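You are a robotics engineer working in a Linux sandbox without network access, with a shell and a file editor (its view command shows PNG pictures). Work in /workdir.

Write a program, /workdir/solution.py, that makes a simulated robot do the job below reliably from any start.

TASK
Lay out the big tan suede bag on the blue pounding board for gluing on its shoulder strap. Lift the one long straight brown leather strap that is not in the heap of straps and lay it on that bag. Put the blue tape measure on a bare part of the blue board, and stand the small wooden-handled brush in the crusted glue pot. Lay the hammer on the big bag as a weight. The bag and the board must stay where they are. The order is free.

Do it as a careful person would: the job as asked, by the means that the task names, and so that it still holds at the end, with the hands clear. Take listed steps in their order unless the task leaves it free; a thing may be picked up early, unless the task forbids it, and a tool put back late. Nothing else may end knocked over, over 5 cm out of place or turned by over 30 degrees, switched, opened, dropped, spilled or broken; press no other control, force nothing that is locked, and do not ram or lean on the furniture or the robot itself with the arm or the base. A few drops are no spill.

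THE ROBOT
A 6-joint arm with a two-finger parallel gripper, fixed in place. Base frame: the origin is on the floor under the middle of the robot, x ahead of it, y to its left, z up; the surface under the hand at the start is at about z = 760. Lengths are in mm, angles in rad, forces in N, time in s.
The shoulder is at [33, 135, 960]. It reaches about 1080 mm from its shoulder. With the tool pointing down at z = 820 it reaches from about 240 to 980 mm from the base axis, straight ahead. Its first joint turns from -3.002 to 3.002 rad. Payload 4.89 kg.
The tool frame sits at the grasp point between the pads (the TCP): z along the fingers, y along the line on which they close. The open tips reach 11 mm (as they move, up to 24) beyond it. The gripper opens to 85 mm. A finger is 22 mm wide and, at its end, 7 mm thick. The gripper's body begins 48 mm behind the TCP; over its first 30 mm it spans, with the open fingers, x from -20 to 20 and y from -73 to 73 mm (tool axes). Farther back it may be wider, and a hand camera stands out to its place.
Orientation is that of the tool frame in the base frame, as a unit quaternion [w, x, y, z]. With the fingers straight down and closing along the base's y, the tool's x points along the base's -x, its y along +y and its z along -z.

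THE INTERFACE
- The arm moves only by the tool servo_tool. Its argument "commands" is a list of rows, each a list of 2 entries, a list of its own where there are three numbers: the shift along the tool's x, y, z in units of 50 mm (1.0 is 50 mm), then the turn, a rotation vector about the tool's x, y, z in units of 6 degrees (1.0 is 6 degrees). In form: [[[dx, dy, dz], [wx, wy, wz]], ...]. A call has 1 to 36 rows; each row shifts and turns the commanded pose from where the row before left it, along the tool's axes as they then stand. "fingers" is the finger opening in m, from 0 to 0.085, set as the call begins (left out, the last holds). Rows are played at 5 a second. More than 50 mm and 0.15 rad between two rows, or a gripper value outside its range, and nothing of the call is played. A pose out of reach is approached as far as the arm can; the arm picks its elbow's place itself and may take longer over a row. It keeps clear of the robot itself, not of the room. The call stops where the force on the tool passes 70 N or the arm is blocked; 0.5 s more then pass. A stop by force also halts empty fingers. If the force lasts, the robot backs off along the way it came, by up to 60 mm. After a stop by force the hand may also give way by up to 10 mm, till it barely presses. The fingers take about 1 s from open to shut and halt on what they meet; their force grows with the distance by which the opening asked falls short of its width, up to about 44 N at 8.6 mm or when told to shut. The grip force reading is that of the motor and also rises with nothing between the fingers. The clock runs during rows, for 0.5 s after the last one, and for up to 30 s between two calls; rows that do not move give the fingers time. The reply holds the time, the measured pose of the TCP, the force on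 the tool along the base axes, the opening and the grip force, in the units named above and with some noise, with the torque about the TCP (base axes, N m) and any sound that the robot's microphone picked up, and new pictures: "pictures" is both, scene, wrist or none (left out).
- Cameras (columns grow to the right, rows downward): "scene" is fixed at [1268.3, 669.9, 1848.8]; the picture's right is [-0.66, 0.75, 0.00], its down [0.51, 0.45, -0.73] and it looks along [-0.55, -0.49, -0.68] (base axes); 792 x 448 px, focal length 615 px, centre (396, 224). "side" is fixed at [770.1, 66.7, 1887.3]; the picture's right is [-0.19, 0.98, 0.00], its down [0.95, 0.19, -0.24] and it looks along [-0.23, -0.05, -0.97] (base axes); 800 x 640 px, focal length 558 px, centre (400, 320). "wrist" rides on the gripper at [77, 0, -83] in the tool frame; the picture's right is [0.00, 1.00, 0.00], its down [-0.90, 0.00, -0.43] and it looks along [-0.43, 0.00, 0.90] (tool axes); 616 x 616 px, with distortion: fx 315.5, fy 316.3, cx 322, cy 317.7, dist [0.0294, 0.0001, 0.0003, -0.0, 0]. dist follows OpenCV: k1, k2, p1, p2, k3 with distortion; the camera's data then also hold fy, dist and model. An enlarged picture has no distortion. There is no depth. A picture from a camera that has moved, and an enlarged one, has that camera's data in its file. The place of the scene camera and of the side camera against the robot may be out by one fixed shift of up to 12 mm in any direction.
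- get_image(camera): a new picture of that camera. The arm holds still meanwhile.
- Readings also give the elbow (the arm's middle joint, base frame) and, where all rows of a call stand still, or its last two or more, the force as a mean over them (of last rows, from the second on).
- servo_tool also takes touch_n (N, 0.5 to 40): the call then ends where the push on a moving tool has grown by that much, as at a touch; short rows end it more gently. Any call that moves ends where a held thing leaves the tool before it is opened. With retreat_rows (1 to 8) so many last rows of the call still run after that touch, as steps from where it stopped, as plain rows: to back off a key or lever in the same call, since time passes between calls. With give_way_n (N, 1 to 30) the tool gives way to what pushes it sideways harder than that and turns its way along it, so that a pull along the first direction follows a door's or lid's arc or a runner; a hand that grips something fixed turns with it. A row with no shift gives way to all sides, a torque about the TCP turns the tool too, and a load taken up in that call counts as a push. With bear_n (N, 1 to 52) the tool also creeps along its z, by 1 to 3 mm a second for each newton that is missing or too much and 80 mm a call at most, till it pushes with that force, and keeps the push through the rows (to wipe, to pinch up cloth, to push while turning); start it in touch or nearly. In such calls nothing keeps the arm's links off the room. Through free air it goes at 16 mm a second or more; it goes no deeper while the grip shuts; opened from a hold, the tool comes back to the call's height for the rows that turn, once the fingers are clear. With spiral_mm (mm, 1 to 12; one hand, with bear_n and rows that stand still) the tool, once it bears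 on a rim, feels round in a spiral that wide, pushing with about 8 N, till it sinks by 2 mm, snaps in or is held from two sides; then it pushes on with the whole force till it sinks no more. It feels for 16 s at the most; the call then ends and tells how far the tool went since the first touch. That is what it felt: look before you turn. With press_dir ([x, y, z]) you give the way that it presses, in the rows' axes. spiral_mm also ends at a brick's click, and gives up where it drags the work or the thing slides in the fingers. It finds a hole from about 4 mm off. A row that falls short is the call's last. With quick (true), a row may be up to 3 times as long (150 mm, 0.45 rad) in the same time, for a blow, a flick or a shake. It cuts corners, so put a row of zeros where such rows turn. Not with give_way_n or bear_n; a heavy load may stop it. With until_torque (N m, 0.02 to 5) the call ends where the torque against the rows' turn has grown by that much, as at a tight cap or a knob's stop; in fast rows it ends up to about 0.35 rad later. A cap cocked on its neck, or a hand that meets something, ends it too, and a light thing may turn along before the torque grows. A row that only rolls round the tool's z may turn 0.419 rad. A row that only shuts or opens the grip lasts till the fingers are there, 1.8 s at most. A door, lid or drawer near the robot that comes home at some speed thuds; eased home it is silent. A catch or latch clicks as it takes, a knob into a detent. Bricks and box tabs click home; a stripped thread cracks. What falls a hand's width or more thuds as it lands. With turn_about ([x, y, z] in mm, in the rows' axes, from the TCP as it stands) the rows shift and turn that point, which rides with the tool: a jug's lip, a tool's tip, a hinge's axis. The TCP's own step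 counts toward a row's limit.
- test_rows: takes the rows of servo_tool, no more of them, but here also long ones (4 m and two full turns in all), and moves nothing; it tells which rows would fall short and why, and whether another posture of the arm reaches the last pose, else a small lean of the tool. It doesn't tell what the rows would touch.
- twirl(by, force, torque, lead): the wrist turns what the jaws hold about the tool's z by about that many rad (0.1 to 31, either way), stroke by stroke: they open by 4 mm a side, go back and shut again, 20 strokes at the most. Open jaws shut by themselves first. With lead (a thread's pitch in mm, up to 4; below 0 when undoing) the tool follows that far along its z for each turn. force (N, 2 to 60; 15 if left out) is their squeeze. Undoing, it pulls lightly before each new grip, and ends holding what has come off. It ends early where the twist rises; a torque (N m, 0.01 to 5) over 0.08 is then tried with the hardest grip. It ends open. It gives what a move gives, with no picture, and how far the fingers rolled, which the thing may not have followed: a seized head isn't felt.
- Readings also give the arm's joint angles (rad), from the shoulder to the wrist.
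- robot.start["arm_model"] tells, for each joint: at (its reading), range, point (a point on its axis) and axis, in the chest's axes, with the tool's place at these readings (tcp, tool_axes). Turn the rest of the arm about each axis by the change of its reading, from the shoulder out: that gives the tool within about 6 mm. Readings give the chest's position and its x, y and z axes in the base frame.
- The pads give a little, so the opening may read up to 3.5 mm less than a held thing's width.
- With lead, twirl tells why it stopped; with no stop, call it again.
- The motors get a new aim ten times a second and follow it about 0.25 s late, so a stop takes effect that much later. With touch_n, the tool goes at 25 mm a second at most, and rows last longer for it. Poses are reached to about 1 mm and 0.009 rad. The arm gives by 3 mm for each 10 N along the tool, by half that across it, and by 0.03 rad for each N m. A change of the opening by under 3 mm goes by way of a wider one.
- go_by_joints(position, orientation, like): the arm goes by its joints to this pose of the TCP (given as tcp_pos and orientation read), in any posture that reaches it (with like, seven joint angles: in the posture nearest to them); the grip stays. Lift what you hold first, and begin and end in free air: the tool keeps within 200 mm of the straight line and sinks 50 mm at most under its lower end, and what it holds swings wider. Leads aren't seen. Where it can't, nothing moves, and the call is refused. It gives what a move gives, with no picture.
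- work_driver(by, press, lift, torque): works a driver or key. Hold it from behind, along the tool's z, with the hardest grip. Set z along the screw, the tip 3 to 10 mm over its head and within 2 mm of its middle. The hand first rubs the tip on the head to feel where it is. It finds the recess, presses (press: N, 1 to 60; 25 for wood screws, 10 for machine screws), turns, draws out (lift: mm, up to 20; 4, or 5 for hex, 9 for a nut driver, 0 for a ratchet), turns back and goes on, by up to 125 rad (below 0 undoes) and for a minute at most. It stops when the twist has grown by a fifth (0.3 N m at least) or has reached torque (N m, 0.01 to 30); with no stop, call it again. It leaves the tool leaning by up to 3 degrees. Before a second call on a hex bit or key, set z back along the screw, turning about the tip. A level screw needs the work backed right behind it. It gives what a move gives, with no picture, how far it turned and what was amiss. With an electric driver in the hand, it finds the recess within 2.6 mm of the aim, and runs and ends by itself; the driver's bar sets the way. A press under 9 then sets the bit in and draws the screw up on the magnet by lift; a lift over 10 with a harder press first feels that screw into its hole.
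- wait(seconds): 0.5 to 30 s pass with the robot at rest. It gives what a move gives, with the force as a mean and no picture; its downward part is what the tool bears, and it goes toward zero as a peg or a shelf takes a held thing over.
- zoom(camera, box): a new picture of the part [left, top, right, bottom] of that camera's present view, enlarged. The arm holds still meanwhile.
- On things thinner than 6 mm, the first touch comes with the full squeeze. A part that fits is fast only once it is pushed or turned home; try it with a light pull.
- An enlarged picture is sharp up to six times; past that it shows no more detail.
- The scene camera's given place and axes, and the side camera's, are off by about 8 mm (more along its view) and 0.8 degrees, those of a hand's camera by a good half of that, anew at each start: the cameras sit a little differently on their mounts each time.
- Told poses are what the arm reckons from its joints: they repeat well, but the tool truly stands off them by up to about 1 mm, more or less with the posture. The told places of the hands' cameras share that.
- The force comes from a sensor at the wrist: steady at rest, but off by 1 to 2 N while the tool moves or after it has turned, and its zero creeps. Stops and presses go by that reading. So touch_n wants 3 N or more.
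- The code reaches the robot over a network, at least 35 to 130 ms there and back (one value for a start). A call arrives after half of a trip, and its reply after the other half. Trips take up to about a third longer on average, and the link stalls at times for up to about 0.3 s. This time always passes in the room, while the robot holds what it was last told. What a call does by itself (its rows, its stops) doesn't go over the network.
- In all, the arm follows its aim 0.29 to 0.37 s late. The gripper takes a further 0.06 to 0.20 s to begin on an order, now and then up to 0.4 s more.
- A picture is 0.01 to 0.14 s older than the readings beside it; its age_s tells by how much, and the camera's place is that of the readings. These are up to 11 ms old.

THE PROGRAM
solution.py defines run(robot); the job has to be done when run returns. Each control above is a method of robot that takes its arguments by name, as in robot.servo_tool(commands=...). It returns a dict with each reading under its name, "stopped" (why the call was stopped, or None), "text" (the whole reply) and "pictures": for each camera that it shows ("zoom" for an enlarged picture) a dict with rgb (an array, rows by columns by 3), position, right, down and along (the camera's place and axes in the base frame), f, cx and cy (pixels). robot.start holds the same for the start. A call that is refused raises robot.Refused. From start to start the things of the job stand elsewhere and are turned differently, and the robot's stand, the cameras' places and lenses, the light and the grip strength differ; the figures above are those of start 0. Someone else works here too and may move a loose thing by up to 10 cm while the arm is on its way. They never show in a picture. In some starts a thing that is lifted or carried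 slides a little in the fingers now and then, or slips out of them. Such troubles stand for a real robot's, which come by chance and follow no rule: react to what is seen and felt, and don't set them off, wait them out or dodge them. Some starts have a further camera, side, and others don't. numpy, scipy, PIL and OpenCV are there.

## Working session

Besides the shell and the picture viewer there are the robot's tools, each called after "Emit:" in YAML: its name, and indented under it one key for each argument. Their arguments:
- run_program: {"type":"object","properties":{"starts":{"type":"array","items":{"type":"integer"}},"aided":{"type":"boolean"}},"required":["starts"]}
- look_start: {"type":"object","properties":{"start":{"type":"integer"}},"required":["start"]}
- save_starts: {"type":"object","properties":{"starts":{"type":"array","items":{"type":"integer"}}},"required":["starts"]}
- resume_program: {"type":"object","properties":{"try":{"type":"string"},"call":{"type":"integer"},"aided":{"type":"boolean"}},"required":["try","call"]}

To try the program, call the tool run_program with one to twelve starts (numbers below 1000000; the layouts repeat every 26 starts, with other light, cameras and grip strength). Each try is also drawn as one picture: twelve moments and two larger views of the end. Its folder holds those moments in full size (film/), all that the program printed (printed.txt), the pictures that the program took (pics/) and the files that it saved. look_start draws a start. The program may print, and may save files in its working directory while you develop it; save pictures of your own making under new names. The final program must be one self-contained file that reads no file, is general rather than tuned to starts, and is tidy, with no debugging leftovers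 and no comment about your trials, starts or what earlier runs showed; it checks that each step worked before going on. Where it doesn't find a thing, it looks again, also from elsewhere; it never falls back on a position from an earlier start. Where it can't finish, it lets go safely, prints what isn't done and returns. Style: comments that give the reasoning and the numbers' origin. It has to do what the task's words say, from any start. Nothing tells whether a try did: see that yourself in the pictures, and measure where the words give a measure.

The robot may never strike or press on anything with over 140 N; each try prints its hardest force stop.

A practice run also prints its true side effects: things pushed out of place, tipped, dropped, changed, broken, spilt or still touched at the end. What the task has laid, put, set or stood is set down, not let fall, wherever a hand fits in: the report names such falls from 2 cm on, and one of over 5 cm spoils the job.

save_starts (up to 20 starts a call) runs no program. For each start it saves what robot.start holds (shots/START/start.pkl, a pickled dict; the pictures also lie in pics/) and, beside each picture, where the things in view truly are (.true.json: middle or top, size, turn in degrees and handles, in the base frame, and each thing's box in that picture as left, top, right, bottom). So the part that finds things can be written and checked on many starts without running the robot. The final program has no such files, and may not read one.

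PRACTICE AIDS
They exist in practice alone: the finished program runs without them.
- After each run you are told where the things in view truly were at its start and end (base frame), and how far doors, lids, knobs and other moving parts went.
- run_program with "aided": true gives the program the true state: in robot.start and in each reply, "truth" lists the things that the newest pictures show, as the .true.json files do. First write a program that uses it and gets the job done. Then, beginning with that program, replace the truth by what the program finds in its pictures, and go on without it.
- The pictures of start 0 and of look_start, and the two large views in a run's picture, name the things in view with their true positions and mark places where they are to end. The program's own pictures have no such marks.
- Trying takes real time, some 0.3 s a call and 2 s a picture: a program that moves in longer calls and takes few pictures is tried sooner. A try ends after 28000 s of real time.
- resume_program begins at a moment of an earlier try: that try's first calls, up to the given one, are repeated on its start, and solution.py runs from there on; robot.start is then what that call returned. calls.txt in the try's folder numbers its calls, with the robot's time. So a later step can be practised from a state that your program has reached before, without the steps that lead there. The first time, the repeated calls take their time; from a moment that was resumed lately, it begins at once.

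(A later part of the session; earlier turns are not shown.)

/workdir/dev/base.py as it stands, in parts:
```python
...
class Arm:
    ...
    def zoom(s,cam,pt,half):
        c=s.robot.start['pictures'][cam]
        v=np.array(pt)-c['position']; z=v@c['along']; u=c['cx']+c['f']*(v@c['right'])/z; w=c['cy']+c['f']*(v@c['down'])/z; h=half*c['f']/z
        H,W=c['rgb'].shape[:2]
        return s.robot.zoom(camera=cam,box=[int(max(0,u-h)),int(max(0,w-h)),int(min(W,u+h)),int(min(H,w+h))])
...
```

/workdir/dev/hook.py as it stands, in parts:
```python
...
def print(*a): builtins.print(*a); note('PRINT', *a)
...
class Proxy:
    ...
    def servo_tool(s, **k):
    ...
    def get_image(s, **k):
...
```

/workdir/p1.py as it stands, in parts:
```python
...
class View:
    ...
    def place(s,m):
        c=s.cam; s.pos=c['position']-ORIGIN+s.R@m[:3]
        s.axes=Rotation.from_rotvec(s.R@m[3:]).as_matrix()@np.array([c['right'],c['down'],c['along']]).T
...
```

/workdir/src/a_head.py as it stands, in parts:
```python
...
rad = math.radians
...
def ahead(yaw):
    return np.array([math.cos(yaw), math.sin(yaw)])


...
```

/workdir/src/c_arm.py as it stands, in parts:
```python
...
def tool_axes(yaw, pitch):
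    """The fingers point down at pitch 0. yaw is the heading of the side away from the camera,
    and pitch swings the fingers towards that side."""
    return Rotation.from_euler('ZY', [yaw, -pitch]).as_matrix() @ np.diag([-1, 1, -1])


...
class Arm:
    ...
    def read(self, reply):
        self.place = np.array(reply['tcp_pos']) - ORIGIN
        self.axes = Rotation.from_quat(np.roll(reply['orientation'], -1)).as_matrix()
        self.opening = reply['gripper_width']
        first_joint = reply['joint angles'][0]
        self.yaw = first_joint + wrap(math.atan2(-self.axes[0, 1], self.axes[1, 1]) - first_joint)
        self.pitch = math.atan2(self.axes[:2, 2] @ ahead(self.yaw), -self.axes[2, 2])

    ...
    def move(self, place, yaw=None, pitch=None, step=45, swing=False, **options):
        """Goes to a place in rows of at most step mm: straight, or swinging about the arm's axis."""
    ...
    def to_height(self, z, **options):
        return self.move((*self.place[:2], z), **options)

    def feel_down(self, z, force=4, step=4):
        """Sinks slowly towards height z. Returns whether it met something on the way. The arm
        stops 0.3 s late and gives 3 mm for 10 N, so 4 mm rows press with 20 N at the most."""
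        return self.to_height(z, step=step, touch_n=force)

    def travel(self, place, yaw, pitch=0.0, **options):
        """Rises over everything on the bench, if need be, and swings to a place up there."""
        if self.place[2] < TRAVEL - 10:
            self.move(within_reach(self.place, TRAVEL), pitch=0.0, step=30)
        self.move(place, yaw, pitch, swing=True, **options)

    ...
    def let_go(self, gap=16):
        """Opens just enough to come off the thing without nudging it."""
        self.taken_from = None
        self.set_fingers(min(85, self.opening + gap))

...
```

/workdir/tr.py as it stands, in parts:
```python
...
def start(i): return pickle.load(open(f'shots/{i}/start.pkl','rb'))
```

```bash
cd /workdir; cat > lg.sh <<'E'
#!/bin/bash
# lg.sh run from-pattern count
cut -c1-220 runs/$1/log.txt | grep -v "rows2 \|survey" | sed 's/stopped in row//; s/the force on the tool changed by as much as was asked.*/TOUCH/; s/Tq \[[^]]*\]//; s/; the commanded.*//; s/np.float64//g; s/  */ /g' | awk -v p="$2" -v n=${3:-40} '$0~p{f=1} f&&c++<n'
E
chmod +x lg.sh; ./lg.sh 014_start139 "STEP brush" 28; echo ......; ./lg.sh 014_start136 "STEP brush" 62
```

```text
STEP brush
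 139 rows13 [ 435.3 -402. 218.2] F [0.0, -1.2, 0.8] w 85.2 t 231.0 {'fingers': 0.085} 
 pic 30 brush/find ([220.0, -154.0, 3.0], -66.0, 0, None)
 fit POT r160 0.64 [ 390. -363. 0.] -7 err [ 1.8 -2.2 167.8]
 142 rows7 [ 263.6 -161.6 219.6] F [0.2, -0.6, 1.2] w 85.2 t 235.4 {'fingers': 0.085} 
 pic 31 brush/find ([220.0, -154.0, 3.0], -66.0, 0, None)
 fit BRUSH r160 0.55 [ 209.5 -129. 0. ] 293 err [-27.1 0.6 -0.5]
 brush_grip ((1.0), 0.0, np.False_)
 145 rows5 [ 216.7 -134.6 220.6] F [0.7, -1.7, 1.1] w 30.4 t 239.7 {'fingers': 0.03} 
 146 rows3 [ 209.5 -129.9 120.3] F [0.7, -1.9, 1.7] w 30.4 t 241.0 
 pic 32 brush/approach ([220.0, -154.0, 3.0], -66.0, 0, None)
 fit BRUSH r30 0.40 [ 209. -128. 0.] 294 err [-28.2 0.5 -0.3]
 149 rows1 [ 209.4 -129.9 120.2] F [0.4, -1.9, 2.4] w 30.4 t 243.2 
 150 rows23 [ 209.7 -130.4 67.2] F [-0.4, 0.1, -0.1] w 30.4 t 247.0 {'touch_n': 4} 
 151 rows25 [ 209.7 -130.4 67.2] F [-0.1, -0.5, 0.0] w 30.4 t 252.7 {'touch_n': 4} 
 152 rows1 [ 209.7 -130.4 67.2] F [0.0, -0.6, 0.1] w 30.4 t 253.6 
 153 rows3 [ 209.7 -130.4 67.2] F [-0.2, -0.6, -0.2] w 0.0 t 255.5 {'fingers': 0.0} 
PRINT brush: the fingers shut to 0 mm, not to about 13 mm
 154 rows3 [ 209.7 -130.4 67.2] F [0.0, -0.7, -0.3] w 16.0 t 257.2 {'fingers': 0.016} 
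 155 rows6 [ 216.9 -134.2 220.3] F [0.5, -0.4, -0.9] w 16.0 t 259.2 
 156 rows1 [ 216.9 -134.2 220.1] F [-0.3, 0.1, -1.1] w 16.0 t 260.1 
STEP brush
 157 rows8 [ 435.4 -406.2 220.5] F [-0.8, 0.3, -0.4] w 85.2 t 262.4 {'fingers': 0.085} 
 pic 33 brush/find ([220.0, -154.0, 3.0], -66.0, 0, None)
 fit POT r160 0.61 [ 390. -363. 0.] -8 err [ 1.8 -2.2 167.5]
 160 rows7 [ 262.2 -160.6 219.6] F [0.2, 0.2, -1.2] w 85.2 t 265.9 {'fingers': 0.085} 
 pic 34 brush/find ([220.0, -154.0, 3.0], -66.0, 0, None)
 fit BRUSH r160 0.59 [ 209.5 -129. 0. ] 294 err [-27.1 0.6 -0.3]
......
STEP brush
 169 rows15 [ 439.4 -509.8 219.1] F [-0.2, 2.5, 2.6] w 85.2 t 291.1 {'fingers': 0.085} 
 pic 40 brush/find ([303.0, -133.0, 3.0], 138.0, 0, None)
 fit POT r160 0.61 [ 401.5 -464.5 0. ] 15 err [ -0.4 1.5 139.1]
 172 rows9 [ 379.1 -174.5 219.5] F [0.6, 1.2, 0.7] w 85.2 t 296.1 {'fingers': 0.085} 
 pic 41 brush/find ([303.0, -133.0, 3.0], 138.0, 0, None)
 fit BRUSH r160 0.62 [ 322.5 -149.5 0. ] 138 err [-25.5 -0.8 0. ]
 brush_grip ((16.0), (65.0), np.True_)
 175 rows25 [ 311.6 -138.8 220. ] F [-1.0, 4.9, 5.6] w 30.0 t 304.3 {'fingers': 0.03} 
 176 rows3 [ 309.5 -138.8 120.1] F [-0.7, 4.9, 5.1] w 30.0 t 305.6 
 pic 42 brush/approach ([303.0, -133.0, 3.0], 138.0, 0, None)
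 fit BRUSH r30 0.64 [ 322.5 -150.5 0. ] 138 err [-26.2 -0. 0. ]
 179 rows1 [ 311.3 -138.7 119.6] F [-1.0, 5.4, 5.6] w 30.0 t 308.3 
 180 rows23 [ 311.3 -139.2 33.1] F [-0.1, -0.1, -0.2] w 30.0 t 313.7 {'touch_n': 4} 
 181 rows8 [ 311.3 -138.9 25.3] F [-0.3, 0.1, 1.4] w 30.0 t 315.8 {'touch_n': 4} 7: TOUCH
 182 rows1 [ 311.4 -138.8 29.5] F [0.2, 0.0, -0.6] w 30.0 t 316.7 
 183 rows1 [ 311.4 -138.8 29.6] F [0.3, 0.2, 0.0] w 30.0 t 317.7 
 184 rows3 [ 311.4 -139.1 30.8] F [-1.4, 0.9, 5.2] w 0.0 t 319.9 {'fingers': 0.0} 
PRINT brush: the fingers shut to 0 mm, not to about 13 mm
 185 rows3 [ 311.4 -139.1 31.2] F [-0.5, 0.5, 1.4] w 16.0 t 322.1 {'fingers': 0.016} 
 186 rows7 [ 310.6 -137.6 219.1] F [-0.9, 0.2, -0.8] w 16.0 t 324.3 
 187 rows1 [ 312. -139.6 219.8] F [0.2, -0.6, -0.6] w 16.0 t 325.2 
STEP brush
 188 rows22 [ 439.8 -511.6 221.6] F [0.9, -2.4, -2.6] w 85.2 t 330.5 {'fingers': 0.085} 
 pic 43 brush/find ([297.0, -140.0, 3.0], 138.0, 0, None)
 fit POT r160 0.69 [ 402. -465. 0.] -5 err [ -0.3 2.2 119.5]
 191 rows9 [ 379.3 -176.2 220.7] F [1.6, -4.3, -4.0] w 85.2 t 334.7 {'fingers': 0.085} 
 pic 44 brush/find ([297.0, -140.0, 3.0], 138.0, 0, None)
 fit BRUSH r160 0.50 [ 316. -157. 0.] 138 err [-25.5 -0.1 -0.3]
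 brush_grip ((16.0), (55.0), np.True_)
 194 rows25 [ 304.3 -146.4 220.7] F [0.4, -0.2, 0.0] w 30.4 t 343.1 {'fingers': 0.03} 
 195 rows3 [ 304. -145.3 120.2] F [0.6, 0.6, 0.1] w 30.4 t 344.5 
 pic 45 brush/approach ([297.0, -140.0, 3.0], 138.0, 0, None)
 fit BRUSH r30 0.63 [ 316. -158. 0.] 137 err [-26.2 0.7 -0.5]
 198 rows1 [ 304.4 -146.7 120.2] F [0.3, 0.8, -0.6] w 30.4 t 347.0 
 199 rows23 [ 304.6 -146.7 30.1] F [-0.1, -0.7, 0.8] w 30.4 t 352.4 {'touch_n': 4} 
 200 rows6 [ 304.5 -146.5 25.6] F [0.6, -0.1, 0.6] w 30.4 t 354.1 {'touch_n': 4} 5: TOUCH
 201 rows1 [ 304.4 -146.7 30.2] F [-0.1, 0.3, -0.7] w 30.4 t 355.1 
 202 rows1 [ 304.4 -146.7 30.2] F [-0.1, 0.8, -0.5] w 30.4 t 356.0 
 203 rows3 [ 304.5 -146.6 30.9] F [-2.2, 0.1, 5.8] w 0.0 t 358.2 {'fingers': 0.0} 
PRINT brush: the fingers shut to 0 mm, not to about 13 mm
 204 rows3 [ 304.5 -146.5 31.3] F [-0.5, -0.5, 0.3] w 16.0 t 360.4 {'fingers': 0.016} 
 205 rows7 [ 304.2 -147. 218.6] F [-0.7, -0.4, -0.7] w 16.0 t 362.8 
 206 rows1 [ 304.8 -146.3 219.6] F [-0.3, -0.3, -0.5] w 16.0 t 363.7 
STEP brush
 207 rows22 [ 440.9 -513. 220.4] F [0.4, -3.0, -3.0] w 84.8 t 368.9 {'fingers': 0.085} 
 pic 46 brush/find ([291.0, -146.0, 3.0], 134.0, 0, None)
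 fit POT r160 0.68 [ 401. -465. 0.] -10 err [ 0.3 1.4 114.1]
 210 rows9 [ 370.6 -184.1 219.1] F [1.3, -5.6, -3.7] w 84.8 t 373.1 {'fingers': 0.085} 
 pic 47 brush/find ([291.0, -146.0, 3.0], 134.0, 0, None)
 fit BRUSH r160 0.65 [ 308.5 -164.5 0. ] 134 err [-25.5 0.3 -0.4]
 brush_grip ((16.0), (40.0), np.False_)
 213 rows25 [ 297.2 -152.6 219.9] F [-0.5, -0.4, -0.2] w 29.6 t 381.0 {'fingers': 0.03} 
 214 rows3 [ 297.1 -152.9 119.7] F [0.0, -0.5, 0.5] w 29.6 t 382.4 
 pic 48 brush/approach ([291.0, -146.0, 3.0], 134.0, 0, None)
 fit BRUSH r30 0.61 [ 309. -165.5 0. ] 134 err [-26.5 0.6 -0.4]
 217 rows1 [ 297.2 -152.8 119.9] F [-0.1, -0.1, 0.4] w 29.6 t 384.9 
 218 rows23 [ 297.4 -153.2 30.5] F [-1.4, 0.6, -0.2] w 29.6 t 390.2 {'touch_n': 4} 
 219 rows7 [ 297.5 -153.3 25.6] F [0.5, -1.5, 1.4] w 29.6 t 392.0 {'touch_n': 4} 6: TOUCH
 220 rows1 [ 297.4 -153.1 30.2] F [0.1, 0.0, 0.0] w 29.6 t 393.0 
 221 rows1 [ 297.3 -153.2 27.1] F [0.5, -0.1, 0.3] w 29.6 t 394.0 
 222 rows3 [ 297.3 -153.1 27.6] F [0.9, -0.9, 1.3] w 13.2 t 395.9 {'fingers': 0.0} 
```

```bash
cd /workdir && ./lg.sh 014_start132 "STEP hammer" 42; echo ......; ./lg.sh 014_start132 "STEP brush" 70
```

```text
STEP hammer
 28 rows18 [ 690.4 -386.4 218.7] F [-0.7, 0.5, 1.1] w 85.2 t 38.8 {'fingers': 0.085} 
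 pic 9 hammer/find ([625.0, -308.0, 14.0], -90.0, 2, None)
 fit HAMMER r160 0.53 [ 639. -357. 0.] 270 err [49. 14. 0.2]
 31 rows8 [ 639. -242.5 219.2] F [-1.3, 2.0, 3.3] w 42.5 t 43.3 {'fingers': 0.042} 
 32 rows3 [ 638.1 -243.3 119.9] F [-1.5, 1.7, 2.9] w 42.5 t 44.6 
 pic 10 hammer/approach ([625.0, -308.0, 14.0], -90.0, 2, None)
 fit HAMMER r30 0.58 [ 639. -358. 0.] 271 err [50. 14. 1.1]
 35 rows1 [ 638.6 -242.3 120.3] F [-1.5, 1.6, 2.7] w 42.5 t 46.8 
 36 rows23 [ 639.3 -242.6 30.3] F [-0.2, 0.0, 0.1] w 42.5 t 52.1 {'touch_n': 4} 
 37 rows7 [ 639.1 -242.6 20.9] F [0.3, 0.0, 0.2] w 42.5 t 54.2 {'touch_n': 4} 7: TOUCH
 38 rows1 [ 639.2 -242.4 26. ] F [0.4, -0.1, -0.4] w 42.5 t 55.1 
 39 rows1 [ 639. -242.4 24.1] F [0.1, 0.4, 0.3] w 42.5 t 56.0 
 40 rows3 [ 639.4 -242.5 24.2] F [0.3, 0.9, -0.4] w 18.5 t 57.9 {'fingers': 0.0} 
 41 rows6 [ 639. -242.7 139.7] F [0.0, -0.2, -4.2] w 18.5 t 59.7 
INJECT slip hammer
PRINT hammer: it slipped out of the fingers
 43 rows3 [731.4 -46. 139.7] F [0.2, -0.2, -0.3] w 16.1 t 67.0 {'fingers': 0.016} 
 44 rows3 [730.9 -45.4 220.5] F [0.2, -0.4, -1.2] w 16.1 t 68.3 
 45 rows1 [732. -46.6 219.3] F [0.1, -0.4, -0.6] w 16.1 t 69.2 
STEP hammer
 46 rows9 [792.4 -49.9 220.6] F [1.5, -2.2, -2.9] w 85.2 t 71.6 {'fingers': 0.085} 
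 pic 11 hammer/find ([739.0, -227.0, 14.0], -68.0, 2, None)
 fit HAMMER r160 0.03 [831.9 74.5 10. ] 242 err [-244.7 199.1 -50.3]
 49 rows8 [ 691.6 -385.9 221.2] F [1.5, -1.1, -2.1] w 85.2 t 76.9 {'fingers': 0.085} 
 pic 12 hammer/find ([739.0, -227.0, 14.0], -68.0, 2, None)
 fit HAMMER r160 0.62 [ 768. -268.5 0. ] 292 err [49.3 11.3 -0.1]
 52 rows4 [ 816.4 -286.8 220.7] F [1.4, -1.3, -2.7] w 85.2 t 81.5 {'fingers': 0.085} 
 pic 13 hammer/find ([739.0, -227.0, 14.0], -68.0, 2, None)
 fit HAMMER r160 0.54 [ 768.5 -268. 0. ] 291 err [49.1 12. -1.3]
 55 rows7 [ 727.3 -161.1 220.5] F [0.4, -0.4, -0.9] w 41.5 t 85.7 {'fingers': 0.042} 
 56 rows3 [ 727.9 -161.4 120.1] F [0.6, -0.1, -0.6] w 41.5 t 87.0 
 pic 14 hammer/approach ([739.0, -227.0, 14.0], -68.0, 2, None)
 fit HAMMER r30 0.48 [ 770. -269.5 0. ] 295 err [51. 12.8 3.1]
 59 rows1 [ 727.7 -161.3 120.1] F [-0.1, -0.3, -1.0] w 41.5 t 89.2 
 60 rows23 [ 728.2 -161. 29.9] F [0.1, -0.1, 0.6] w 41.5 t 94.5 {'touch_n': 4} 
 61 rows7 [ 728.8 -161. 21.1] F [0.0, 0.4, 0.3] w 42.0 t 96.5 {'touch_n': 4} 7: TOUCH
 62 rows1 [ 728.5 -161.1 26.1] F [-0.3, 0.2, -0.2] w 42.0 t 97.4 
 63 rows1 [ 728.7 -161.1 24.3] F [-0.1, 0.6, -0.3] w 41.5 t 98.3 
 64 rows3 [ 728.6 -161.2 24.3] F [-0.7, 0.2, -0.1] w 18.5 t 100.2 {'fingers': 0.0} 
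 65 rows6 [ 729. -161.4 140.3] F [-0.1, 0.5, -4.6] w 18.5 t 102.0 
 66 rows14 [758.5 208.3 139. ] F [0.5, 0.0, -4.4] w 18.5 t 106.4 
......
STEP brush
 112 rows9 [ 538.1 -334.7 221.2] F [-0.3, 1.1, 0.6] w 85.2 t 188.8 {'fingers': 0.085} 
 pic 21 brush/find ([450.0, -113.0, 3.0], -90.0, 0, None)
 fit POT r160 0.71 [ 488.5 -301.5 0. ] 7 err [ 1.5 -1.5 97.2]
 115 rows6 [ 508.6 -104.8 219.7] F [0.1, 0.6, 0.7] w 85.2 t 193.3 {'fingers': 0.085} 
 pic 22 brush/find ([450.0, -113.0, 3.0], -90.0, 0, None)
 fit BRUSH r160 0.71 [448.5 -91. 0. ] 270 err [-22. -1.5 -0.3]
 brush_grip ((1.0), 0.0, np.False_)
 118 rows10 [448.3 -91.9 221. ] F [-0.9, 1.7, 2.9] w 30.5 t 198.8 {'fingers': 0.03} 
 119 rows3 [448.1 -91.9 119.2] F [-1.9, 2.5, 2.7] w 30.5 t 200.2 
 pic 23 brush/approach ([450.0, -113.0, 3.0], -90.0, 0, None)
 fit BRUSH r30 0.73 [448.5 -89. 0. ] 270 err [-24. -1.5 -0.3]
 122 rows1 [448.2 -91.9 119.6] F [-1.2, 2.4, 2.7] w 30.5 t 202.3 
 123 rows23 [448.8 -91.8 31.3] F [0.1, 0.1, 0.0] w 30.5 t 207.6 {'touch_n': 4} 
 124 rows7 [449. -92.1 22.7] F [-0.2, 0.1, 0.4] w 30.5 t 209.6 {'touch_n': 4} 7: TOUCH
 125 rows1 [449. -91.8 27.7] F [0.0, -0.1, -0.3] w 30.5 t 210.5 
 126 rows1 [449.1 -91.8 24.1] F [0.1, -0.2, -0.2] w 30.5 t 211.4 
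 127 rows3 [449. -91.8 24. ] F [0.1, 0.2, -0.2] w 12.7 t 213.3 {'fingers': 0.0} 
 128 rows8 [448.7 -91.5 220.6] F [0.2, 0.0, -0.5] w 12.7 t 215.5 
 129 rows9 [ 466. -359.2 220.8] F [-0.3, 0.0, 0.2] w 12.7 t 218.0 
 pic 24 brush ([459.0, -379.0, 198.0], -111.0, 3, None)
 fit POT r160 0.68 [ 488.5 -300.5 0. ] 1 err [ 0.5 -1.5 91.2]
INJECT slip brush
PRINT brush: it slipped out of the fingers
 133 rows3 [ 475.2 -336.3 223.6] F [0.5, 1.1, 1.0] w 16.1 t 225.7 {'fingers': 0.016} 
 134 rows5 [ 475.2 -335.9 220. ] F [-0.7, 0.3, 0.0] w 16.1 t 227.3 
STEP brush
 135 rows10 [ 541.3 -333.4 219.7] F [0.4, -1.6, -1.5] w 85.2 t 230.0 {'fingers': 0.085} 
 pic 25 brush/find ([413.0, -444.0, 3.0], 59.0, 0, None)
 fit POT r160 0.66 [ 488.5 -302. 0. ] 10 err [ 2. -1.5 100.2]
 138 rows1 [ 525.5 -371.9 220. ] F [0.4, -0.7, -1.6] w 85.2 t 232.3 {'fingers': 0.085} 
 pic 26 brush/find ([413.0, -444.0, 3.0], 59.0, 0, None)
 fit BRUSH r160 0.72 [ 397.7 -465.3 0. ] 59 err [-26.1 2.1 -0.4]
 141 rows4 [ 438.3 -512.9 220. ] F [0.3, -0.6, -1.6] w 85.2 t 235.1 {'fingers': 0.085} 
 pic 27 brush/find ([413.0, -444.0, 3.0], 59.0, 0, None)
 fit BRUSH r160 0.72 [ 397.2 -465.8 0. ] 59 err [-26.8 2.3 -0.4]
 brush_grip ((1.0), 0.0, np.False_)
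 144 rows14 [ 398. -464.6 220.1] F [2.2, -3.2, -4.6] w 30.0 t 240.6 {'fingers': 0.03} 
 145 rows3 [ 396.7 -465.4 119.4] F [2.6, -3.2, -4.7] w 30.0 t 241.9 
 pic 28 brush/approach ([413.0, -444.0, 3.0], 59.0, 0, None)
 fit BRUSH r30 0.64 [ 398.7 -466.8 0. ] 59 err [-26.9 0.5 -0.4]
 148 rows1 [ 397.6 -464.5 119.7] F [2.7, -3.2, -4.9] w 30.0 t 244.1 
 149 rows23 [ 397.4 -464.9 32.2] F [0.0, 0.3, 0.3] w 30.0 t 249.4 {'touch_n': 4} 
 150 rows7 [ 398. -465.2 22.5] F [-0.4, -0.4, 0.7] w 30.0 t 251.5 {'touch_n': 4} 7: TOUCH
 151 rows1 [ 397.4 -464.9 27.2] F [-0.1, 0.0, -0.7] w 30.0 t 252.3 
 152 rows1 [ 397.6 -465.2 24.4] F [-0.3, -0.2, -0.9] w 30.0 t 253.2 
 153 rows3 [ 397.6 -465.2 24.4] F [-0.1, -0.3, -0.2] w 12.7 t 255.1 {'fingers': 0.0} 
 154 rows8 [ 398. -464.3 219.1] F [-0.4, -0.2, -1.1] w 12.7 t 257.4 
 155 rows22 [ 466.2 -359.8 219.9] F [-2.8, 3.8, 4.3] w 12.7 t 262.5 
 pic 29 brush ([457.0, -384.0, 198.0], -112.0, 2, None)
 fit POT r160 0.72 [ 488.5 -300.5 0. ] 4 err [ 0.5 -1.5 93.6]
 158 rows13 [ 485.4 -310.2 227.6] F [-0.5, 4.6, 5.8] w 12.7 t 267.0 
 159 rows1 [ 484.6 -308.2 202.2] F [-0.5, 4.9, 6.7] w 12.7 t 267.9 
 161 rows21 [ 484.5 -308.1 135.1] F [0.7, 0.2, 0.5] w 12.7 t 273.4 {'touch_n': 3} 19: TOUCH
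 162 rows1 [ 484.7 -308.2 137.2] F [-0.2, 0.2, -0.5] w 12.7 t 274.3 
 163 rows8 [ 495.5 -279.4 137. ] F [0.4, -0.7, -0.4] w 12.7 t 276.6 
 164 rows1 [ 495.5 -279.4 135.7] F [0.4, -0.7, -0.7] w 12.7 t 277.4 
 165 rows3 [ 495.5 -279.5 135.7] F [0.0, -0.2, -0.1] w 25.2 t 279.1 {'fingers': 0.0247} 
 166 rows4 [ 475.6 -329.9 141.3] F [0.3, -0.5, -0.1] w 25.2 t 280.6 
 167 rows13 [ 457. -384.7 299.8] F [-2.2, -1.5, -2.0] w 25.2 t 283.9 
RESULT False cpu 1.7
STEP brush
 168 rows10 [ 541. -332.4 219.6] F [-1.4, -3.7, -3.5] w 84.7 t 286.6 {'fingers': 0.085} 
 pic 30 brush/find ([503.0, -260.0, 108.0], -111.0, 86, None)
 fit POT r160 0.61 [ 490.5 -293. 0. ] 4 err [ 2.1 -1.4 95.6]
RESULT True cpu 0.2
STEP strap
 171 rows17 [334.7 99.7 219.1] F [1.3, -5.4, -7.4] w 44.9 t 292.8 {'fingers': 0.045} 
 pic 31 strap/approach ([340.0, -51.0, 1.0], None, None, 1.0)
 175 rows1 [337.4 100.6 170.4] F [0.9, -5.8, -7.8] w 44.9 t 295.9 
```

```bash
cd /workdir && grep -A16 "^  65 rows" runs/014_start132/log.txt | cut -c1-190; for r in 131 132 133 134 135 136 138 139; do echo == $r; grep -h "PLAN" runs/014_start$r/log.txt; tail -3 runs/014_start$r/printed.txt; done; grep -n "test_rows" -r dev | head -5; ./lg.sh 014_start138 "STEP brush" 200 | grep "POT\|PRINT\|STEP\|pic"
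```

```text
  65 rows6 [ 729.  -161.4  140.3] F [-0.1, 0.5, -4.6] Tq [-0.07, -0.03, -0.02] w 18.5 t 102.0  
  66 rows14 [758.5 208.3 139. ] F [0.5, 0.0, -4.4] Tq [0.0, 0.07, 0.0] w 18.5 t 106.4  
  67 rows2 [758.1 209.  139.6] F [0.1, 0.5, -4.3] Tq [-0.09, 0.01, 0.01] w 18.5 t 108.4  
  68 rows35 [758.7 208.8  78.9] F [0.4, -0.4, -1.7] Tq [0.04, -0.01, 0.0] w 18.5 t 112.4 {'touch_n': 4} stopped in row 17: the force on the tool changed by as much as was asked; the commande
  69 rows3 [758.7 208.8  78.9] F [0.2, -0.2, 0.1] Tq [0.04, 0.01, -0.01] w 34.8 t 114.3 {'fingers': 0.0345} 
RESULT False cpu 1.6
STEP hammer
  70 rows5 [759.  208.8 219.6] F [-0.1, 0.0, -0.5] Tq [0.01, -0.03, -0.02] w 34.8 t 116.0  
  71 rows8 [845.4 118.5 248.7] F [1.5, -2.0, -2.4] Tq [0.24, 0.25, 0.06] w 85.2 t 118.3 {'fingers': 0.085} 
  72 rows2 [845.4 118.7 248.8] F [1.1, -1.8, -2.2] Tq [0.23, 0.2, 0.06] w 85.2 t 119.4  
  pic 15 hammer/find ([817.0, 125.0, 34.0], -51.0, 2, None)
   fit HAMMER r160 0.52 [858.   95.   19.8] 308 err [49.1 13.  -1.3]
RESULT True cpu 0.3
STEP tape
  74 rows8 [501.2  29.9 220.2] F [1.3, -1.7, -1.6] Tq [0.22, 0.23, 0.05] w 85.2 t 122.8 {'fingers': 0.085} 
  75 rows2 [501.3  29.9 220.4] F [1.2, -1.8, -2.2] Tq [0.25, 0.22, 0.07] w 85.2 t 123.8  
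  pic 16 tape/find ([440.0, 30.0, 33.0], -90.0, 1, None)
== 131
PLAN {'hammer': (2, 0.8789776263093667), 'tape': (2, 0.7981592999978027), 'brush': (3, 0.7857833189203804), 'strap': (1, 0.8780591426507525)}
brush: it slipped out of the fingers
strap: it slipped out of the fingers
Not done: the hammer isn't on the bag.
== 132
PLAN {'hammer': (2, 0.5188130926306552), 'tape': (2, 0.24728149868180413), 'brush': (3, 0.5256174261644938), 'strap': (2, 0.8596398150506546)}
brush: it slipped out of the fingers
strap: it slipped out of the fingers
All done.
== 133
PLAN {'hammer': (2, 0.5732569680664253), 'tape': (2, 0.30804050464749805), 'brush': (3, 0.3126416544501173), 'strap': (3, 0.8444888580056791)}
brush: it slipped out of the fingers
strap: it slipped out of the fingers
All done.
== 134
PLAN {'hammer': (2, 0.7949689080670742), 'tape': (2, 0.7293642169019774), 'brush': (3, 0.8867902031003172), 'strap': (2, 0.7603777230977764)}
brush: the brush is nowhere to be seen
strap: it slipped out of the fingers
Not done: the brush isn't standing in the pot.
== 135
PLAN {'hammer': (2, 0.9391321603458045), 'tape': (2, 0.8857884621040615), 'brush': (2, 0.5593432460831618), 'strap': (1, 0.9766407586563883)}
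strap: the fingers shut to 7 mm, not to about 3 mm
strap: it slipped out of the fingers
Not done: the tape measure isn't on the bare board.
== 136
PLAN {'hammer': (2, 0.9598159708923597), 'tape': (2, 0.8527671243535477), 'brush': (2, 0.513962257736603), 'strap': (2, 0.6445949776047791)}
strap: it is no longer where it was seen
strap: it is no longer where it was seen
Not done: the strap isn't on the bag.
== 138
PLAN {'hammer': (2, 0.5534208833806172), 'tape': (2, 0.43834101292776534), 'brush': (3, 0.4770232302321762), 'strap': (3, 0.9749458255366136)}
brush: it slipped out of the fingers
strap: it slipped out of the fingers
All done.
== 139
PLAN {'hammer': (2, 0.9687190329373307), 'tape': (2, 0.329665708566929), 'brush': (3, 0.34866385811437267), 'strap': (3, 0.5762246777877856)}
brush: the fingers shut to 0 mm, not to about 13 mm
strap: it slipped out of the fingers
Not done: the brush isn't standing in the pot.
dev/e1.py:16:    r=robot.test_rows(commands=[[[-20,0,0],[0,0,0]]]); print(r)
STEP brush
 pic 22 brush/find ([406.0, -76.0, 3.0], 27.0, 0, None)
 fit POT r160 0.64 [ 437. -200. 0.] 5 err [-0. -3. 95.1]
 pic 23 brush/find ([406.0, -76.0, 3.0], 27.0, 0, None)
 pic 24 brush/approach ([406.0, -76.0, 3.0], 27.0, 0, None)
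 pic 25 brush ([405.0, -323.0, 199.0], -105.0, 1, None)
 fit POT r160 0.59 [ 525.5 -177.5 0. ] 2 err [ 0.6 -2.5 93.8]
 pic 26 brush ([494.0, -299.0, 199.0], -105.0, 1, None)
 fit POT r160 0.74 [ 527.5 -176.5 0. ] 2 err [-0.5 -0.5 94.1]
PRINT brush: it slipped out of the fingers
STEP brush
 pic 27 brush/find ([455.0, -272.0, 3.0], -41.0, 180, None)
 fit POT r160 0.70 [ 525.5 -175.5 0. ] 5 err [-1.4 -2.6 96.5]
 pic 28 brush/find ([455.0, -272.0, 3.0], -41.0, 180, None)
 pic 29 brush/find ([455.0, -272.0, 3.0], -41.0, 180, None)
 pic 30 brush/approach ([455.0, -272.0, 3.0], -41.0, 180, None)
 pic 31 brush ([508.0, -299.0, 199.0], -98.0, 179, None)
 fit POT r160 0.69 [ 527.5 -176. 0. ] 2 err [-1. -0.5 93.8]
STEP brush
 pic 32 brush/find ([533.0, -136.0, 108.0], -98.0, 96, None)
 fit POT r160 0.64 [ 525.5 -169.5 0. ] 4 err [-0.4 -3.5 95.6]
STEP strap
 pic 33 strap/approach ([290.0, 49.0, 1.0], None, None, 1.0)
PRINT strap: it slipped out of the fingers
STEP strap
 pic 34 strap/look_over_bag ([462.0, 186.0, 38.0], None, None, 0.59)
PRINT All done.
```

```bash
cd /workdir && grep -n " 102.0 s\| 106.4 s\| 108.4 s\| 112.4 s\| 267.9 s\| 273.4 s\| 277.4 s\| 279.1 s" runs/014_start132/calls.txt; cat > solution.py <<'E'
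import numpy as np
def run(robot):
    for cam in ('wrist','scene'):
        r=robot.get_image(camera=cam)
        for t in r.get('truth') or []:
            if t['name'] in ("cobbler's hammer",'glue brush'): print(robot.start['tcp_pos'],{k:v for k,v in t.items() if k!='box'})
    p=np.array(robot.start['tcp_pos']); c=r['pictures']['scene']; d=p-np.array(c['position'])
    u=c['cx']+c['f']*(d@c['right'])/(d@c['along']); v=c['cy']+c['f']*(d@c['down'])/(d@c['along'])
    robot.zoom(camera='scene',box=[int(max(0,u-90)),int(max(0,v-70)),int(u+90),int(v+70)])
E
```

```text
67:67 102.0 s servo_tool
68:68 106.4 s servo_tool
69:69 108.4 s servo_tool
70:70 112.4 s servo_tool
164:164 267.9 s servo_tool
166:166 273.4 s servo_tool
169:169 277.4 s servo_tool
170:170 279.1 s servo_tool
```

Emit:
resume_program:
  try: "014_start132"
  call: 69
  aided: true

```text
start 132: the program ran to its end; ended at 109 s after 3 calls; force stops 0; side effects: hammer is still touched; picture: runs/015_start132/film.png
truly, at the start (base frame, mm): long shoulder strap middle [400.0, -51.0, 761.0], its own corners [[379.0, 269.0, 761.0], [395.0, -371.0, 761.0], [421.0, -370.0, 761.0], [405.0, 269.0, 761.0]], 100% lying open; suede shoulder bag middle [754.0, 312.0, 788.0]; tape measure middle [500.0, 30.0, 793.0], turned -90.0 degrees; pounding board top [825.0, 235.0, 770.0], turned -87.0 degrees; glue brush middle [510.0, -113.0, 763.0], turned -90.0 degrees; crusted glue pot middle [550.0, -300.0, 801.0], turned -90.0 degrees; cobbler's hammer middle [685.0, -308.0, 774.0], turned -90.0 degrees
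truly, at the end (base frame, mm): long shoulder strap middle [400.0, -51.0, 761.0], its own corners [[379.0, 269.0, 761.0], [395.0, -371.0, 761.0], [421.0, -370.0, 761.0], [405.0, 269.0, 761.0]], 100% lying open; suede shoulder bag middle [754.0, 312.0, 788.0]; tape measure middle [500.0, 30.0, 793.0], turned -90.0 degrees; pounding board top [825.0, 235.0, 770.0], turned -87.0 degrees; glue brush middle [510.0, -113.0, 763.0], turned -90.0 degrees; crusted glue pot middle [550.0, -300.0, 801.0], turned -90.0 degrees; cobbler's hammer middle [829.0, 167.0, 934.0], turned -57.0 degrees; blue pounding board middle [825.0, 235.0, 765.0], turned -87.0 degrees; front D-ring middle [819.0, 353.0, 786.0], turned 74.0 degrees; back D-ring middle [955.0, 314.0, 772.0], turned -106.0 degrees
[818.2, 209.1, 899.8] {'name': 'glue brush', 'centre': [510.0, -113.0, 763.0], 'size': [156.0, 17.0, 7.0], 'yaw': -90.0, 'tilt': 0, 'foot_top_z': [760.0, 767.0]}
[818.2, 209.1, 899.8] {'name': "cobbler's hammer", 'centre': [829.0, 167.0, 934.0], 'size': [229.0, 142.0, 35.0], 'yaw': -57.0, 'tilt': 59, 'foot_top_z': [821.0, 1047.0]}
[818.2, 209.1, 899.8] {'name': 'glue brush', 'centre': [510.0, -113.0, 763.0], 'size': [156.0, 17.0, 7.0], 'yaw': -90.0, 'tilt': 0, 'foot_top_z': [760.0, 767.0]}
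[818.2, 209.1, 899.8] {'name': "cobbler's hammer", 'centre': [829.0, 167.0, 934.0], 'size': [229.0, 142.0, 35.0], 'yaw': -57.0, 'tilt': 59, 'foot_top_z': [821.0, 1047.0]}
```

Emit:
resume_program:
  try: "014_start132"
  call: 169
  aided: true

```text
start 132: the program ran to its end; ended at 280 s after 3 calls; force stops 0; side effects: hammer was dropped, not set down; tape measure was dropped, not set down; glue brush was dropped, not set down; tape measure was let fall 10 cm into its place; cobbler's hammer was let fall 6 cm into its place; picture: runs/016_start132/film.png
truly, at the start (base frame, mm): long shoulder strap middle [400.0, -51.0, 761.0], its own corners [[379.0, 269.0, 761.0], [395.0, -371.0, 761.0], [421.0, -370.0, 761.0], [405.0, 269.0, 761.0]], 100% lying open; suede shoulder bag middle [754.0, 312.0, 788.0]; tape measure middle [500.0, 30.0, 793.0], turned -90.0 degrees; pounding board top [825.0, 235.0, 770.0], turned -87.0 degrees; glue brush middle [510.0, -113.0, 763.0], turned -90.0 degrees; crusted glue pot middle [550.0, -300.0, 801.0], turned -90.0 degrees; cobbler's hammer middle [685.0, -308.0, 774.0], turned -90.0 degrees
truly, at the end (base frame, mm): long shoulder strap middle [400.0, -51.0, 761.0], its own corners [[379.0, 269.0, 761.0], [395.0, -371.0, 761.0], [421.0, -370.0, 761.0], [405.0, 269.0, 761.0]], 100% lying open; suede shoulder bag middle [754.0, 312.0, 786.0]; tape measure middle [501.0, 31.0, 793.0], turned -84.0 degrees; pounding board top [825.0, 235.0, 770.0], turned -87.0 degrees; glue brush middle [488.0, -467.0, 763.0], turned 55.0 degrees; crusted glue pot middle [550.0, -300.0, 801.0], turned -90.0 degrees; cobbler's hammer middle [877.0, 125.0, 794.0], turned -51.0 degrees; leather offcut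 middle [829.0, -281.0, 761.0], its own corners [[868.0, -245.0, 761.0], [779.0, -298.0, 761.0], [790.0, -317.0, 761.0], [879.0, -263.0, 761.0]], 100% lying open; green rubber mat middle [885.0, -400.0, 761.0], its own corners [[1043.0, -355.0, 761.0], [733.0, -341.0, 761.0], [728.0, -446.0, 761.0], [1038.0, -460.0, 761.0]], 100% lying open; leather offcut middle [912.0, -345.0, 763.0], its own corners [[943.0, -322.0, 761.0], [873.0, -347.0, 763.0], [881.0, -368.0, 764.0], [950.0, -343.0, 761.0]], 100% lying open; leather offcut middle [921.0, -284.0, 762.0], its own corners [[942.0, -253.0, 761.0], [886.0, -298.0, 761.0], [900.0, -315.0, 763.0], [955.0, -270.0, 763.0]], 100% lying open; small suede bag with D-rings middle [914.0, -493.0, 803.0]; small flat olive suede bag middle [872.0, -505.0, 776.0]; small flat tan suede bag middle [842.0, -539.0, 766.0]; leather offcut middle [967.0, -306.0, 761.0], its own corners [[1016.0, -301.0, 761.0], [921.0, -290.0, 761.0], [919.0, -312.0, 761.0], [1013.0, -323.0, 761.0]], 100% lying open; front D-ring of the small bag middle [953.0, -472.0, 825.0], turned 75.0 degrees
[556.1, -279.1, 885.9] {'name': 'glue brush', 'centre': [488.0, -467.0, 763.0], 'size': [156.0, 17.0, 7.0], 'yaw': 55.0, 'tilt': 0, 'foot_top_z': [760.0, 767.0]}
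[556.1, -279.1, 885.9] {'name': "cobbler's hammer", 'centre': [877.0, 125.0, 794.0], 'size': [229.0, 142.0, 35.0], 'yaw': -51.0, 'tilt': 2, 'foot_top_z': [772.0, 815.0]}
[556.1, -279.1, 885.9] {'name': 'glue brush', 'centre': [488.0, -467.0, 763.0], 'size': [156.0, 17.0, 7.0], 'yaw': 55.0, 'tilt': 0, 'foot_top_z': [760.0, 767.0]}
[556.1, -279.1, 885.9] {'name': "cobbler's hammer", 'centre': [877.0, 125.0, 794.0], 'size': [229.0, 142.0, 35.0], 'yaw': -51.0, 'tilt': 2, 'foot_top_z': [772.0, 815.0]}
```

```bash
cd /workdir && cat src/a_head.py src/b_see.py src/c_arm.py > solution.py && cat >> solution.py <<'E'

def run(robot):
    arm=Arm(robot)
    def show(tag):
        r=robot.get_image(camera='wrist')
        print(tag,arm.place.round(1),arm.opening,[(t['centre'],t.get('yaw'),t.get('tilt')) for t in r['truth'] if t['name'] in ("cobbler's hammer",'suede shoulder bag')])
    show('held'); arm.feel_down(0); show('touch')
    r=robot.servo_tool(commands=[[[-2/50,0,0],[0,0,0]]]*22+[[[0,0,0],[0,0,0]]]*3,bear_n=8); arm.read(r); print(r['ft_force'],r['stopped']); show('rolled')
    arm.let_go(); arm.to_height(200); show('end')
E
```

```text
(no output)
```

Emit:
resume_program:
  try: "014_start132"
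  call: 69
  aided: true

```text
start 132: the program ran to its end; ended at 123 s after 8 calls; force stops 0; side effects: none; picture: runs/017_start132/film.png
truly, at the start (base frame, mm): long shoulder strap middle [400.0, -51.0, 761.0], its own corners [[379.0, 269.0, 761.0], [395.0, -371.0, 761.0], [421.0, -370.0, 761.0], [405.0, 269.0, 761.0]], 100% lying open; suede shoulder bag middle [754.0, 312.0, 788.0]; tape measure middle [500.0, 30.0, 793.0], turned -90.0 degrees; pounding board top [825.0, 235.0, 770.0], turned -87.0 degrees; glue brush middle [510.0, -113.0, 763.0], turned -90.0 degrees; crusted glue pot middle [550.0, -300.0, 801.0], turned -90.0 degrees; cobbler's hammer middle [685.0, -308.0, 774.0], turned -90.0 degrees
truly, at the end (base frame, mm): long shoulder strap middle [400.0, -51.0, 761.0], its own corners [[379.0, 269.0, 761.0], [395.0, -371.0, 761.0], [421.0, -370.0, 761.0], [405.0, 269.0, 761.0]], 100% lying open; suede shoulder bag middle [754.0, 313.0, 787.0]; tape measure middle [500.0, 30.0, 793.0], turned -90.0 degrees; pounding board top [825.0, 235.0, 770.0], turned -87.0 degrees; glue brush middle [510.0, -113.0, 763.0], turned -90.0 degrees; crusted glue pot middle [550.0, -300.0, 801.0], turned -90.0 degrees; cobbler's hammer middle [872.0, 106.0, 794.0], turned -57.0 degrees; blue pounding board middle [825.0, 235.0, 765.0], turned -87.0 degrees; front D-ring middle [819.0, 354.0, 784.0], turned 74.0 degrees; back D-ring middle [955.0, 314.0, 772.0], turned -106.0 degrees
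held [758.2 209.1 139.8] 18.5 [([754.0, 312.0, 788.0], None, None), ([829.0, 167.0, 934.0], -57.0, 59)]
touch [758.9 208.6  78.8] 18.5 [([754.0, 312.0, 787.0], None, None), ([830.0, 166.0, 872.0], -56.0, 58)]
[1.4, 0.0, 0.9] None
rolled [783.1 172.5  57.3] 18.5 [([754.0, 312.0, 786.0], None, None), ([866.0, 114.0, 826.0], -56.0, 24)]
end [782.3 171.5 197.6] 34.8 [([754.0, 313.0, 787.0], None, None), ([872.0, 106.0, 794.0], -57.0, 3)]
```

```bash
cd /workdir && cat src/a_head.py src/b_see.py src/c_arm.py > solution.py && cat >> solution.py <<'E'

def rows_to(arm,ways):
    rows=[]; last,axes=arm.place,arm.axes
    for p,y,t in ways:
        S=tool_axes(y,t); rows.append([((np.array(p)-last)@axes/50).tolist(),(Rotation.from_matrix(axes.T@S).as_rotvec()/rad(6)).tolist()]); last,axes=np.array(p),S
    return rows
def run(robot):
    arm=Arm(robot)
    def show(tag):
        r=robot.get_image(camera='wrist')
        print(tag,arm.place.round(1),arm.opening,[(t['centre'],t.get('yaw'),t.get('tilt')) for t in r['truth'] if t['name'] in ("cobbler's hammer",'suede shoulder bag')])
    arm.move(arm.place-(*50*ahead(arm.yaw),0)); arm.feel_down(0); show('touch')
    for k in range(3):
        r=robot.servo_tool(commands=[[[-2/50,0,0],[0,0,0]]]*(25 if k==0 else 7)+[[[0,0,0],[0,0,0]]]*3,bear_n=10); arm.read(r); print(r['ft_force'],r['stopped']); show('rolled')
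    arm.let_go(); arm.to_height(220); show('end')
    az=rad(-32); out=open('probe.txt','w')
    arm.travel((*400*ahead(az),220),az)
    for r in (245,220,190):
      for off in (-150,-120,-90,-60,-30,0,30,60,90,120):
        s=f'r{r} off{off}: '
        for pit in (-30,-15,0,15,30):
            y=az+rad(off); P=np.r_[r*ahead(az),24]
            t=robot.test_rows(commands=rows_to(arm,[((*330*ahead(az),220),y,0),(P+(0,0,96),y,rad(pit)),(P,y,rad(pit))]))
            print(r,off,pit,{k:v for k,v in t.items() if k!='pictures'},file=out)
E
```

```text
(no output)
```

Emit:
resume_program:
  try: "014_start132"
  call: 69
  aided: true

```text
start 132: the program ran to its end; ended at 140 s after 163 calls; force stops 0; side effects: none; picture: runs/018_start132/film.png
truly, at the start (base frame, mm): long shoulder strap middle [400.0, -51.0, 761.0], its own corners [[379.0, 269.0, 761.0], [395.0, -371.0, 761.0], [421.0, -370.0, 761.0], [405.0, 269.0, 761.0]], 100% lying open; suede shoulder bag middle [754.0, 312.0, 788.0]; tape measure middle [500.0, 30.0, 793.0], turned -90.0 degrees; pounding board top [825.0, 235.0, 770.0], turned -87.0 degrees; glue brush middle [510.0, -113.0, 763.0], turned -90.0 degrees; crusted glue pot middle [550.0, -300.0, 801.0], turned -90.0 degrees; cobbler's hammer middle [685.0, -308.0, 774.0], turned -90.0 degrees
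truly, at the end (base frame, mm): long shoulder strap middle [400.0, -51.0, 761.0], its own corners [[379.0, 269.0, 761.0], [395.0, -371.0, 761.0], [421.0, -370.0, 761.0], [405.0, 269.0, 761.0]], 100% lying open; suede shoulder bag middle [754.0, 312.0, 786.0]; tape measure middle [500.0, 30.0, 793.0], turned -90.0 degrees; pounding board top [825.0, 235.0, 770.0], turned -87.0 degrees; glue brush middle [510.0, -113.0, 763.0], turned -90.0 degrees; crusted glue pot middle [550.0, -300.0, 801.0], turned -90.0 degrees; cobbler's hammer middle [841.0, 159.0, 793.0], turned -56.0 degrees
touch [730.  250.2  79.3] 18.5 [([754.0, 312.0, 786.0], None, None), ([801.0, 208.0, 873.0], -56.0, 59)]
[0.3, -0.6, 2.3] stopped in row 21: the held thing left the tool; the commanded pose is now the measured one
rolled [752.5 218.9  61.3] 0.0 [([754.0, 312.0, 786.0], None, None), ([837.0, 160.0, 792.0], -55.0, 2)]
[-1.9, 3.9, 9.4] None
rolled [759.9 210.1  60. ] 0.0 [([754.0, 312.0, 785.0], None, None), ([840.0, 156.0, 790.0], -56.0, 1)]
[-2.3, 3.3, 9.9] None
rolled [768.1 198.4  60.3] 0.0 [([754.0, 312.0, 785.0], None, None), ([840.0, 156.0, 789.0], -56.0, 1)]
end [768.2 196.3 214.9] 16.1 [([754.0, 312.0, 786.0], None, None), ([841.0, 159.0, 793.0], -56.0, 2)]
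```

```bash
cd /workdir && f=$(ls -d runs/018*)/probe.txt; head -3 $f | cut -c1-600; sed 's/^[^{]*//; s/[0-9.]\+/N/g' $f | cut -c1-330 | sort | uniq -c | sort -rn | head -12
```

```text
245 -150 -30 {'stopped': None, 'text': "would fall short: row 2, 3 (row 2: the arm would meet the robot's body; short by 31.0 mm and 0.122 rad; no clear posture reaches the last pose from here; it does with the tool turned by [0.227, 0.0, 0.122] rad about the base axes)", 'would fall short': "row 2, 3 (row 2: the arm would meet the robot's body; short by 31.0 mm and 0.122 rad; no clear posture reaches the last pose from here; it does with the tool turned by [0.227, 0.0, 0.122] rad about the base axes)", 'truth': [{'name': 'long shoulder strap', 'centre': [400.0, -51.0, 761.0], 'corners': [[421
245 -150 -15 {'stopped': None, 'text': "would fall short: row 3 (row 3: the arm would meet the robot's body; short by 96.0 mm and 0.0 rad; another posture of the arm reaches the last pose)", 'would fall short': "row 3 (row 3: the arm would meet the robot's body; short by 96.0 mm and 0.0 rad; another posture of the arm reaches the last pose)", 'truth': [{'name': 'long shoulder strap', 'centre': [400.0, -51.0, 761.0], 'corners': [[421.0, -370.0, 761.0], [405.0, 269.0, 761.0], [379.0, 269.0, 761.0], [395.0, -371.0, 761.0]], 'top_z': 761.0, 'own_corners': [[379.0, 269.0, 761.0], [395.0, -371.0, 76
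245 -150 0 {'stopped': None, 'text': "would fall short: row 3 (row 3: the arm would meet the robot's body; short by 44.0 mm and 0.0 rad; no clear posture reaches the last pose from here; it does with the tool turned by [0.262, 0.0, 0.0] rad about the base axes)", 'would fall short': "row 3 (row 3: the arm would meet the robot's body; short by 44.0 mm and 0.0 rad; no clear posture reaches the last pose from here; it does with the tool turned by [0.262, 0.0, 0.0] rad about the base axes)", 'truth': [{'name': 'long shoulder strap', 'centre': [400.0, -51.0, 761.0], 'corners': [[421.0, -370.0, 761.
     35 {'stopped': None, 'text': 'every row is in reach', 'every row is in reach': '', 'truth': [{'name': 'long shoulder strap', 'centre': [N, -N, N], 'corners': [[N, -N, N], [N, N, N], [N, N, N], [N, -N, N]], 'top_z': N, 'own_corners': [[N, N, N], [N, -N, N], [N, -N, N], [N, N, N]], 'lies_open': N}, {'name': 'suede shoulder bag', 'cen
     25 {'stopped': None, 'text': "would fall short: row N, N (row N: the arm would meet the robot's body; short by N mm and N rad; another posture of the arm reaches the last pose)", 'would fall short': "row N, N (row N: the arm would meet the robot's body; short by N mm and N rad; another posture of the arm reaches the last pose)", 't
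     23 {'stopped': None, 'text': "would fall short: row N, N (row N: the arm would meet the robot's body; short by N mm and N rad; no clear posture reaches the last pose from here; it does with the tool turned by [N, N, N] rad about the base axes)", 'would fall short': "row N, N (row N: the arm would meet the robot's body; short by N m
     21 {'stopped': None, 'text': "would fall short: row N (row N: the arm would meet the robot's body; short by N mm and N rad; another posture of the arm reaches the last pose)", 'would fall short': "row N (row N: the arm would meet the robot's body; short by N mm and N rad; another posture of the arm reaches the last pose)", 'truth':
      9 {'stopped': None, 'text': "would fall short: row N (row N: the arm would meet the robot's body; short by N mm and N rad; no clear posture reaches the last pose from here; it does with the tool turned by [-N, N, N] rad about the base axes)", 'would fall short': "row N (row N: the arm would meet the robot's body; short by N mm and
      8 {'stopped': None, 'text': "would fall short: row N (row N: the arm would meet the robot's body; short by N mm and N rad; no clear posture reaches the last pose from here; it does with the tool turned by [N, N, N] rad about the base axes)", 'would fall short': "row N (row N: the arm would meet the robot's body; short by N mm and 
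      7 {'stopped': None, 'text': "would fall short: row N (row N: the arm would meet the robot's body; short by N mm and N rad; no clear posture reaches the last pose from here; it does with the tool turned by [-N, -N, N] rad about the base axes)", 'would fall short': "row N (row N: the arm would meet the robot's body; short by N mm an
      6 {'stopped': None, 'text': "would fall short: row N (row N: the arm would meet the robot's body; short by N mm and N rad; no clear posture reaches the last pose from here; it does with the tool turned by [N, N, -N] rad about the base axes)", 'would fall short': "row N (row N: the arm would meet the robot's body; short by N mm and
      5 {'stopped': None, 'text': "would fall short: row N, N (row N: the arm would meet the robot's body; short by N mm and N rad; no clear posture reaches the last pose from here; it does with the tool turned by [-N, N, -N] rad about the base axes)", 'would fall short': "row N, N (row N: the arm would meet the robot's body; short by N
      4 {'stopped': None, 'text': "would fall short: row N, N (row N: the arm would meet the robot's body; short by N mm and N rad; no clear posture reaches the last pose from here; it does with the tool turned by [-N, N, N] rad about the base axes)", 'would fall short': "row N, N (row N: the arm would meet the robot's body; short by N 
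      2 {'stopped': None, 'text': "would fall short: row N, N (row N: the arm would meet the robot's body; short by N mm and N rad; no clear posture reaches the last pose from here; it does with the tool turned by [N, N, -N] rad about the base axes)", 'would fall short': "row N, N (row N: the arm would meet the robot's body; short by N 
      2 {'stopped': None, 'text': "would fall short: row N, N (row N: the arm would meet the robot's body; short by N mm and N rad; no clear posture reaches the last pose from here)", 'would fall short': "row N, N (row N: the arm would meet the robot's body; short by N mm and N rad; no clear posture reaches the last pose from here)", 't
```

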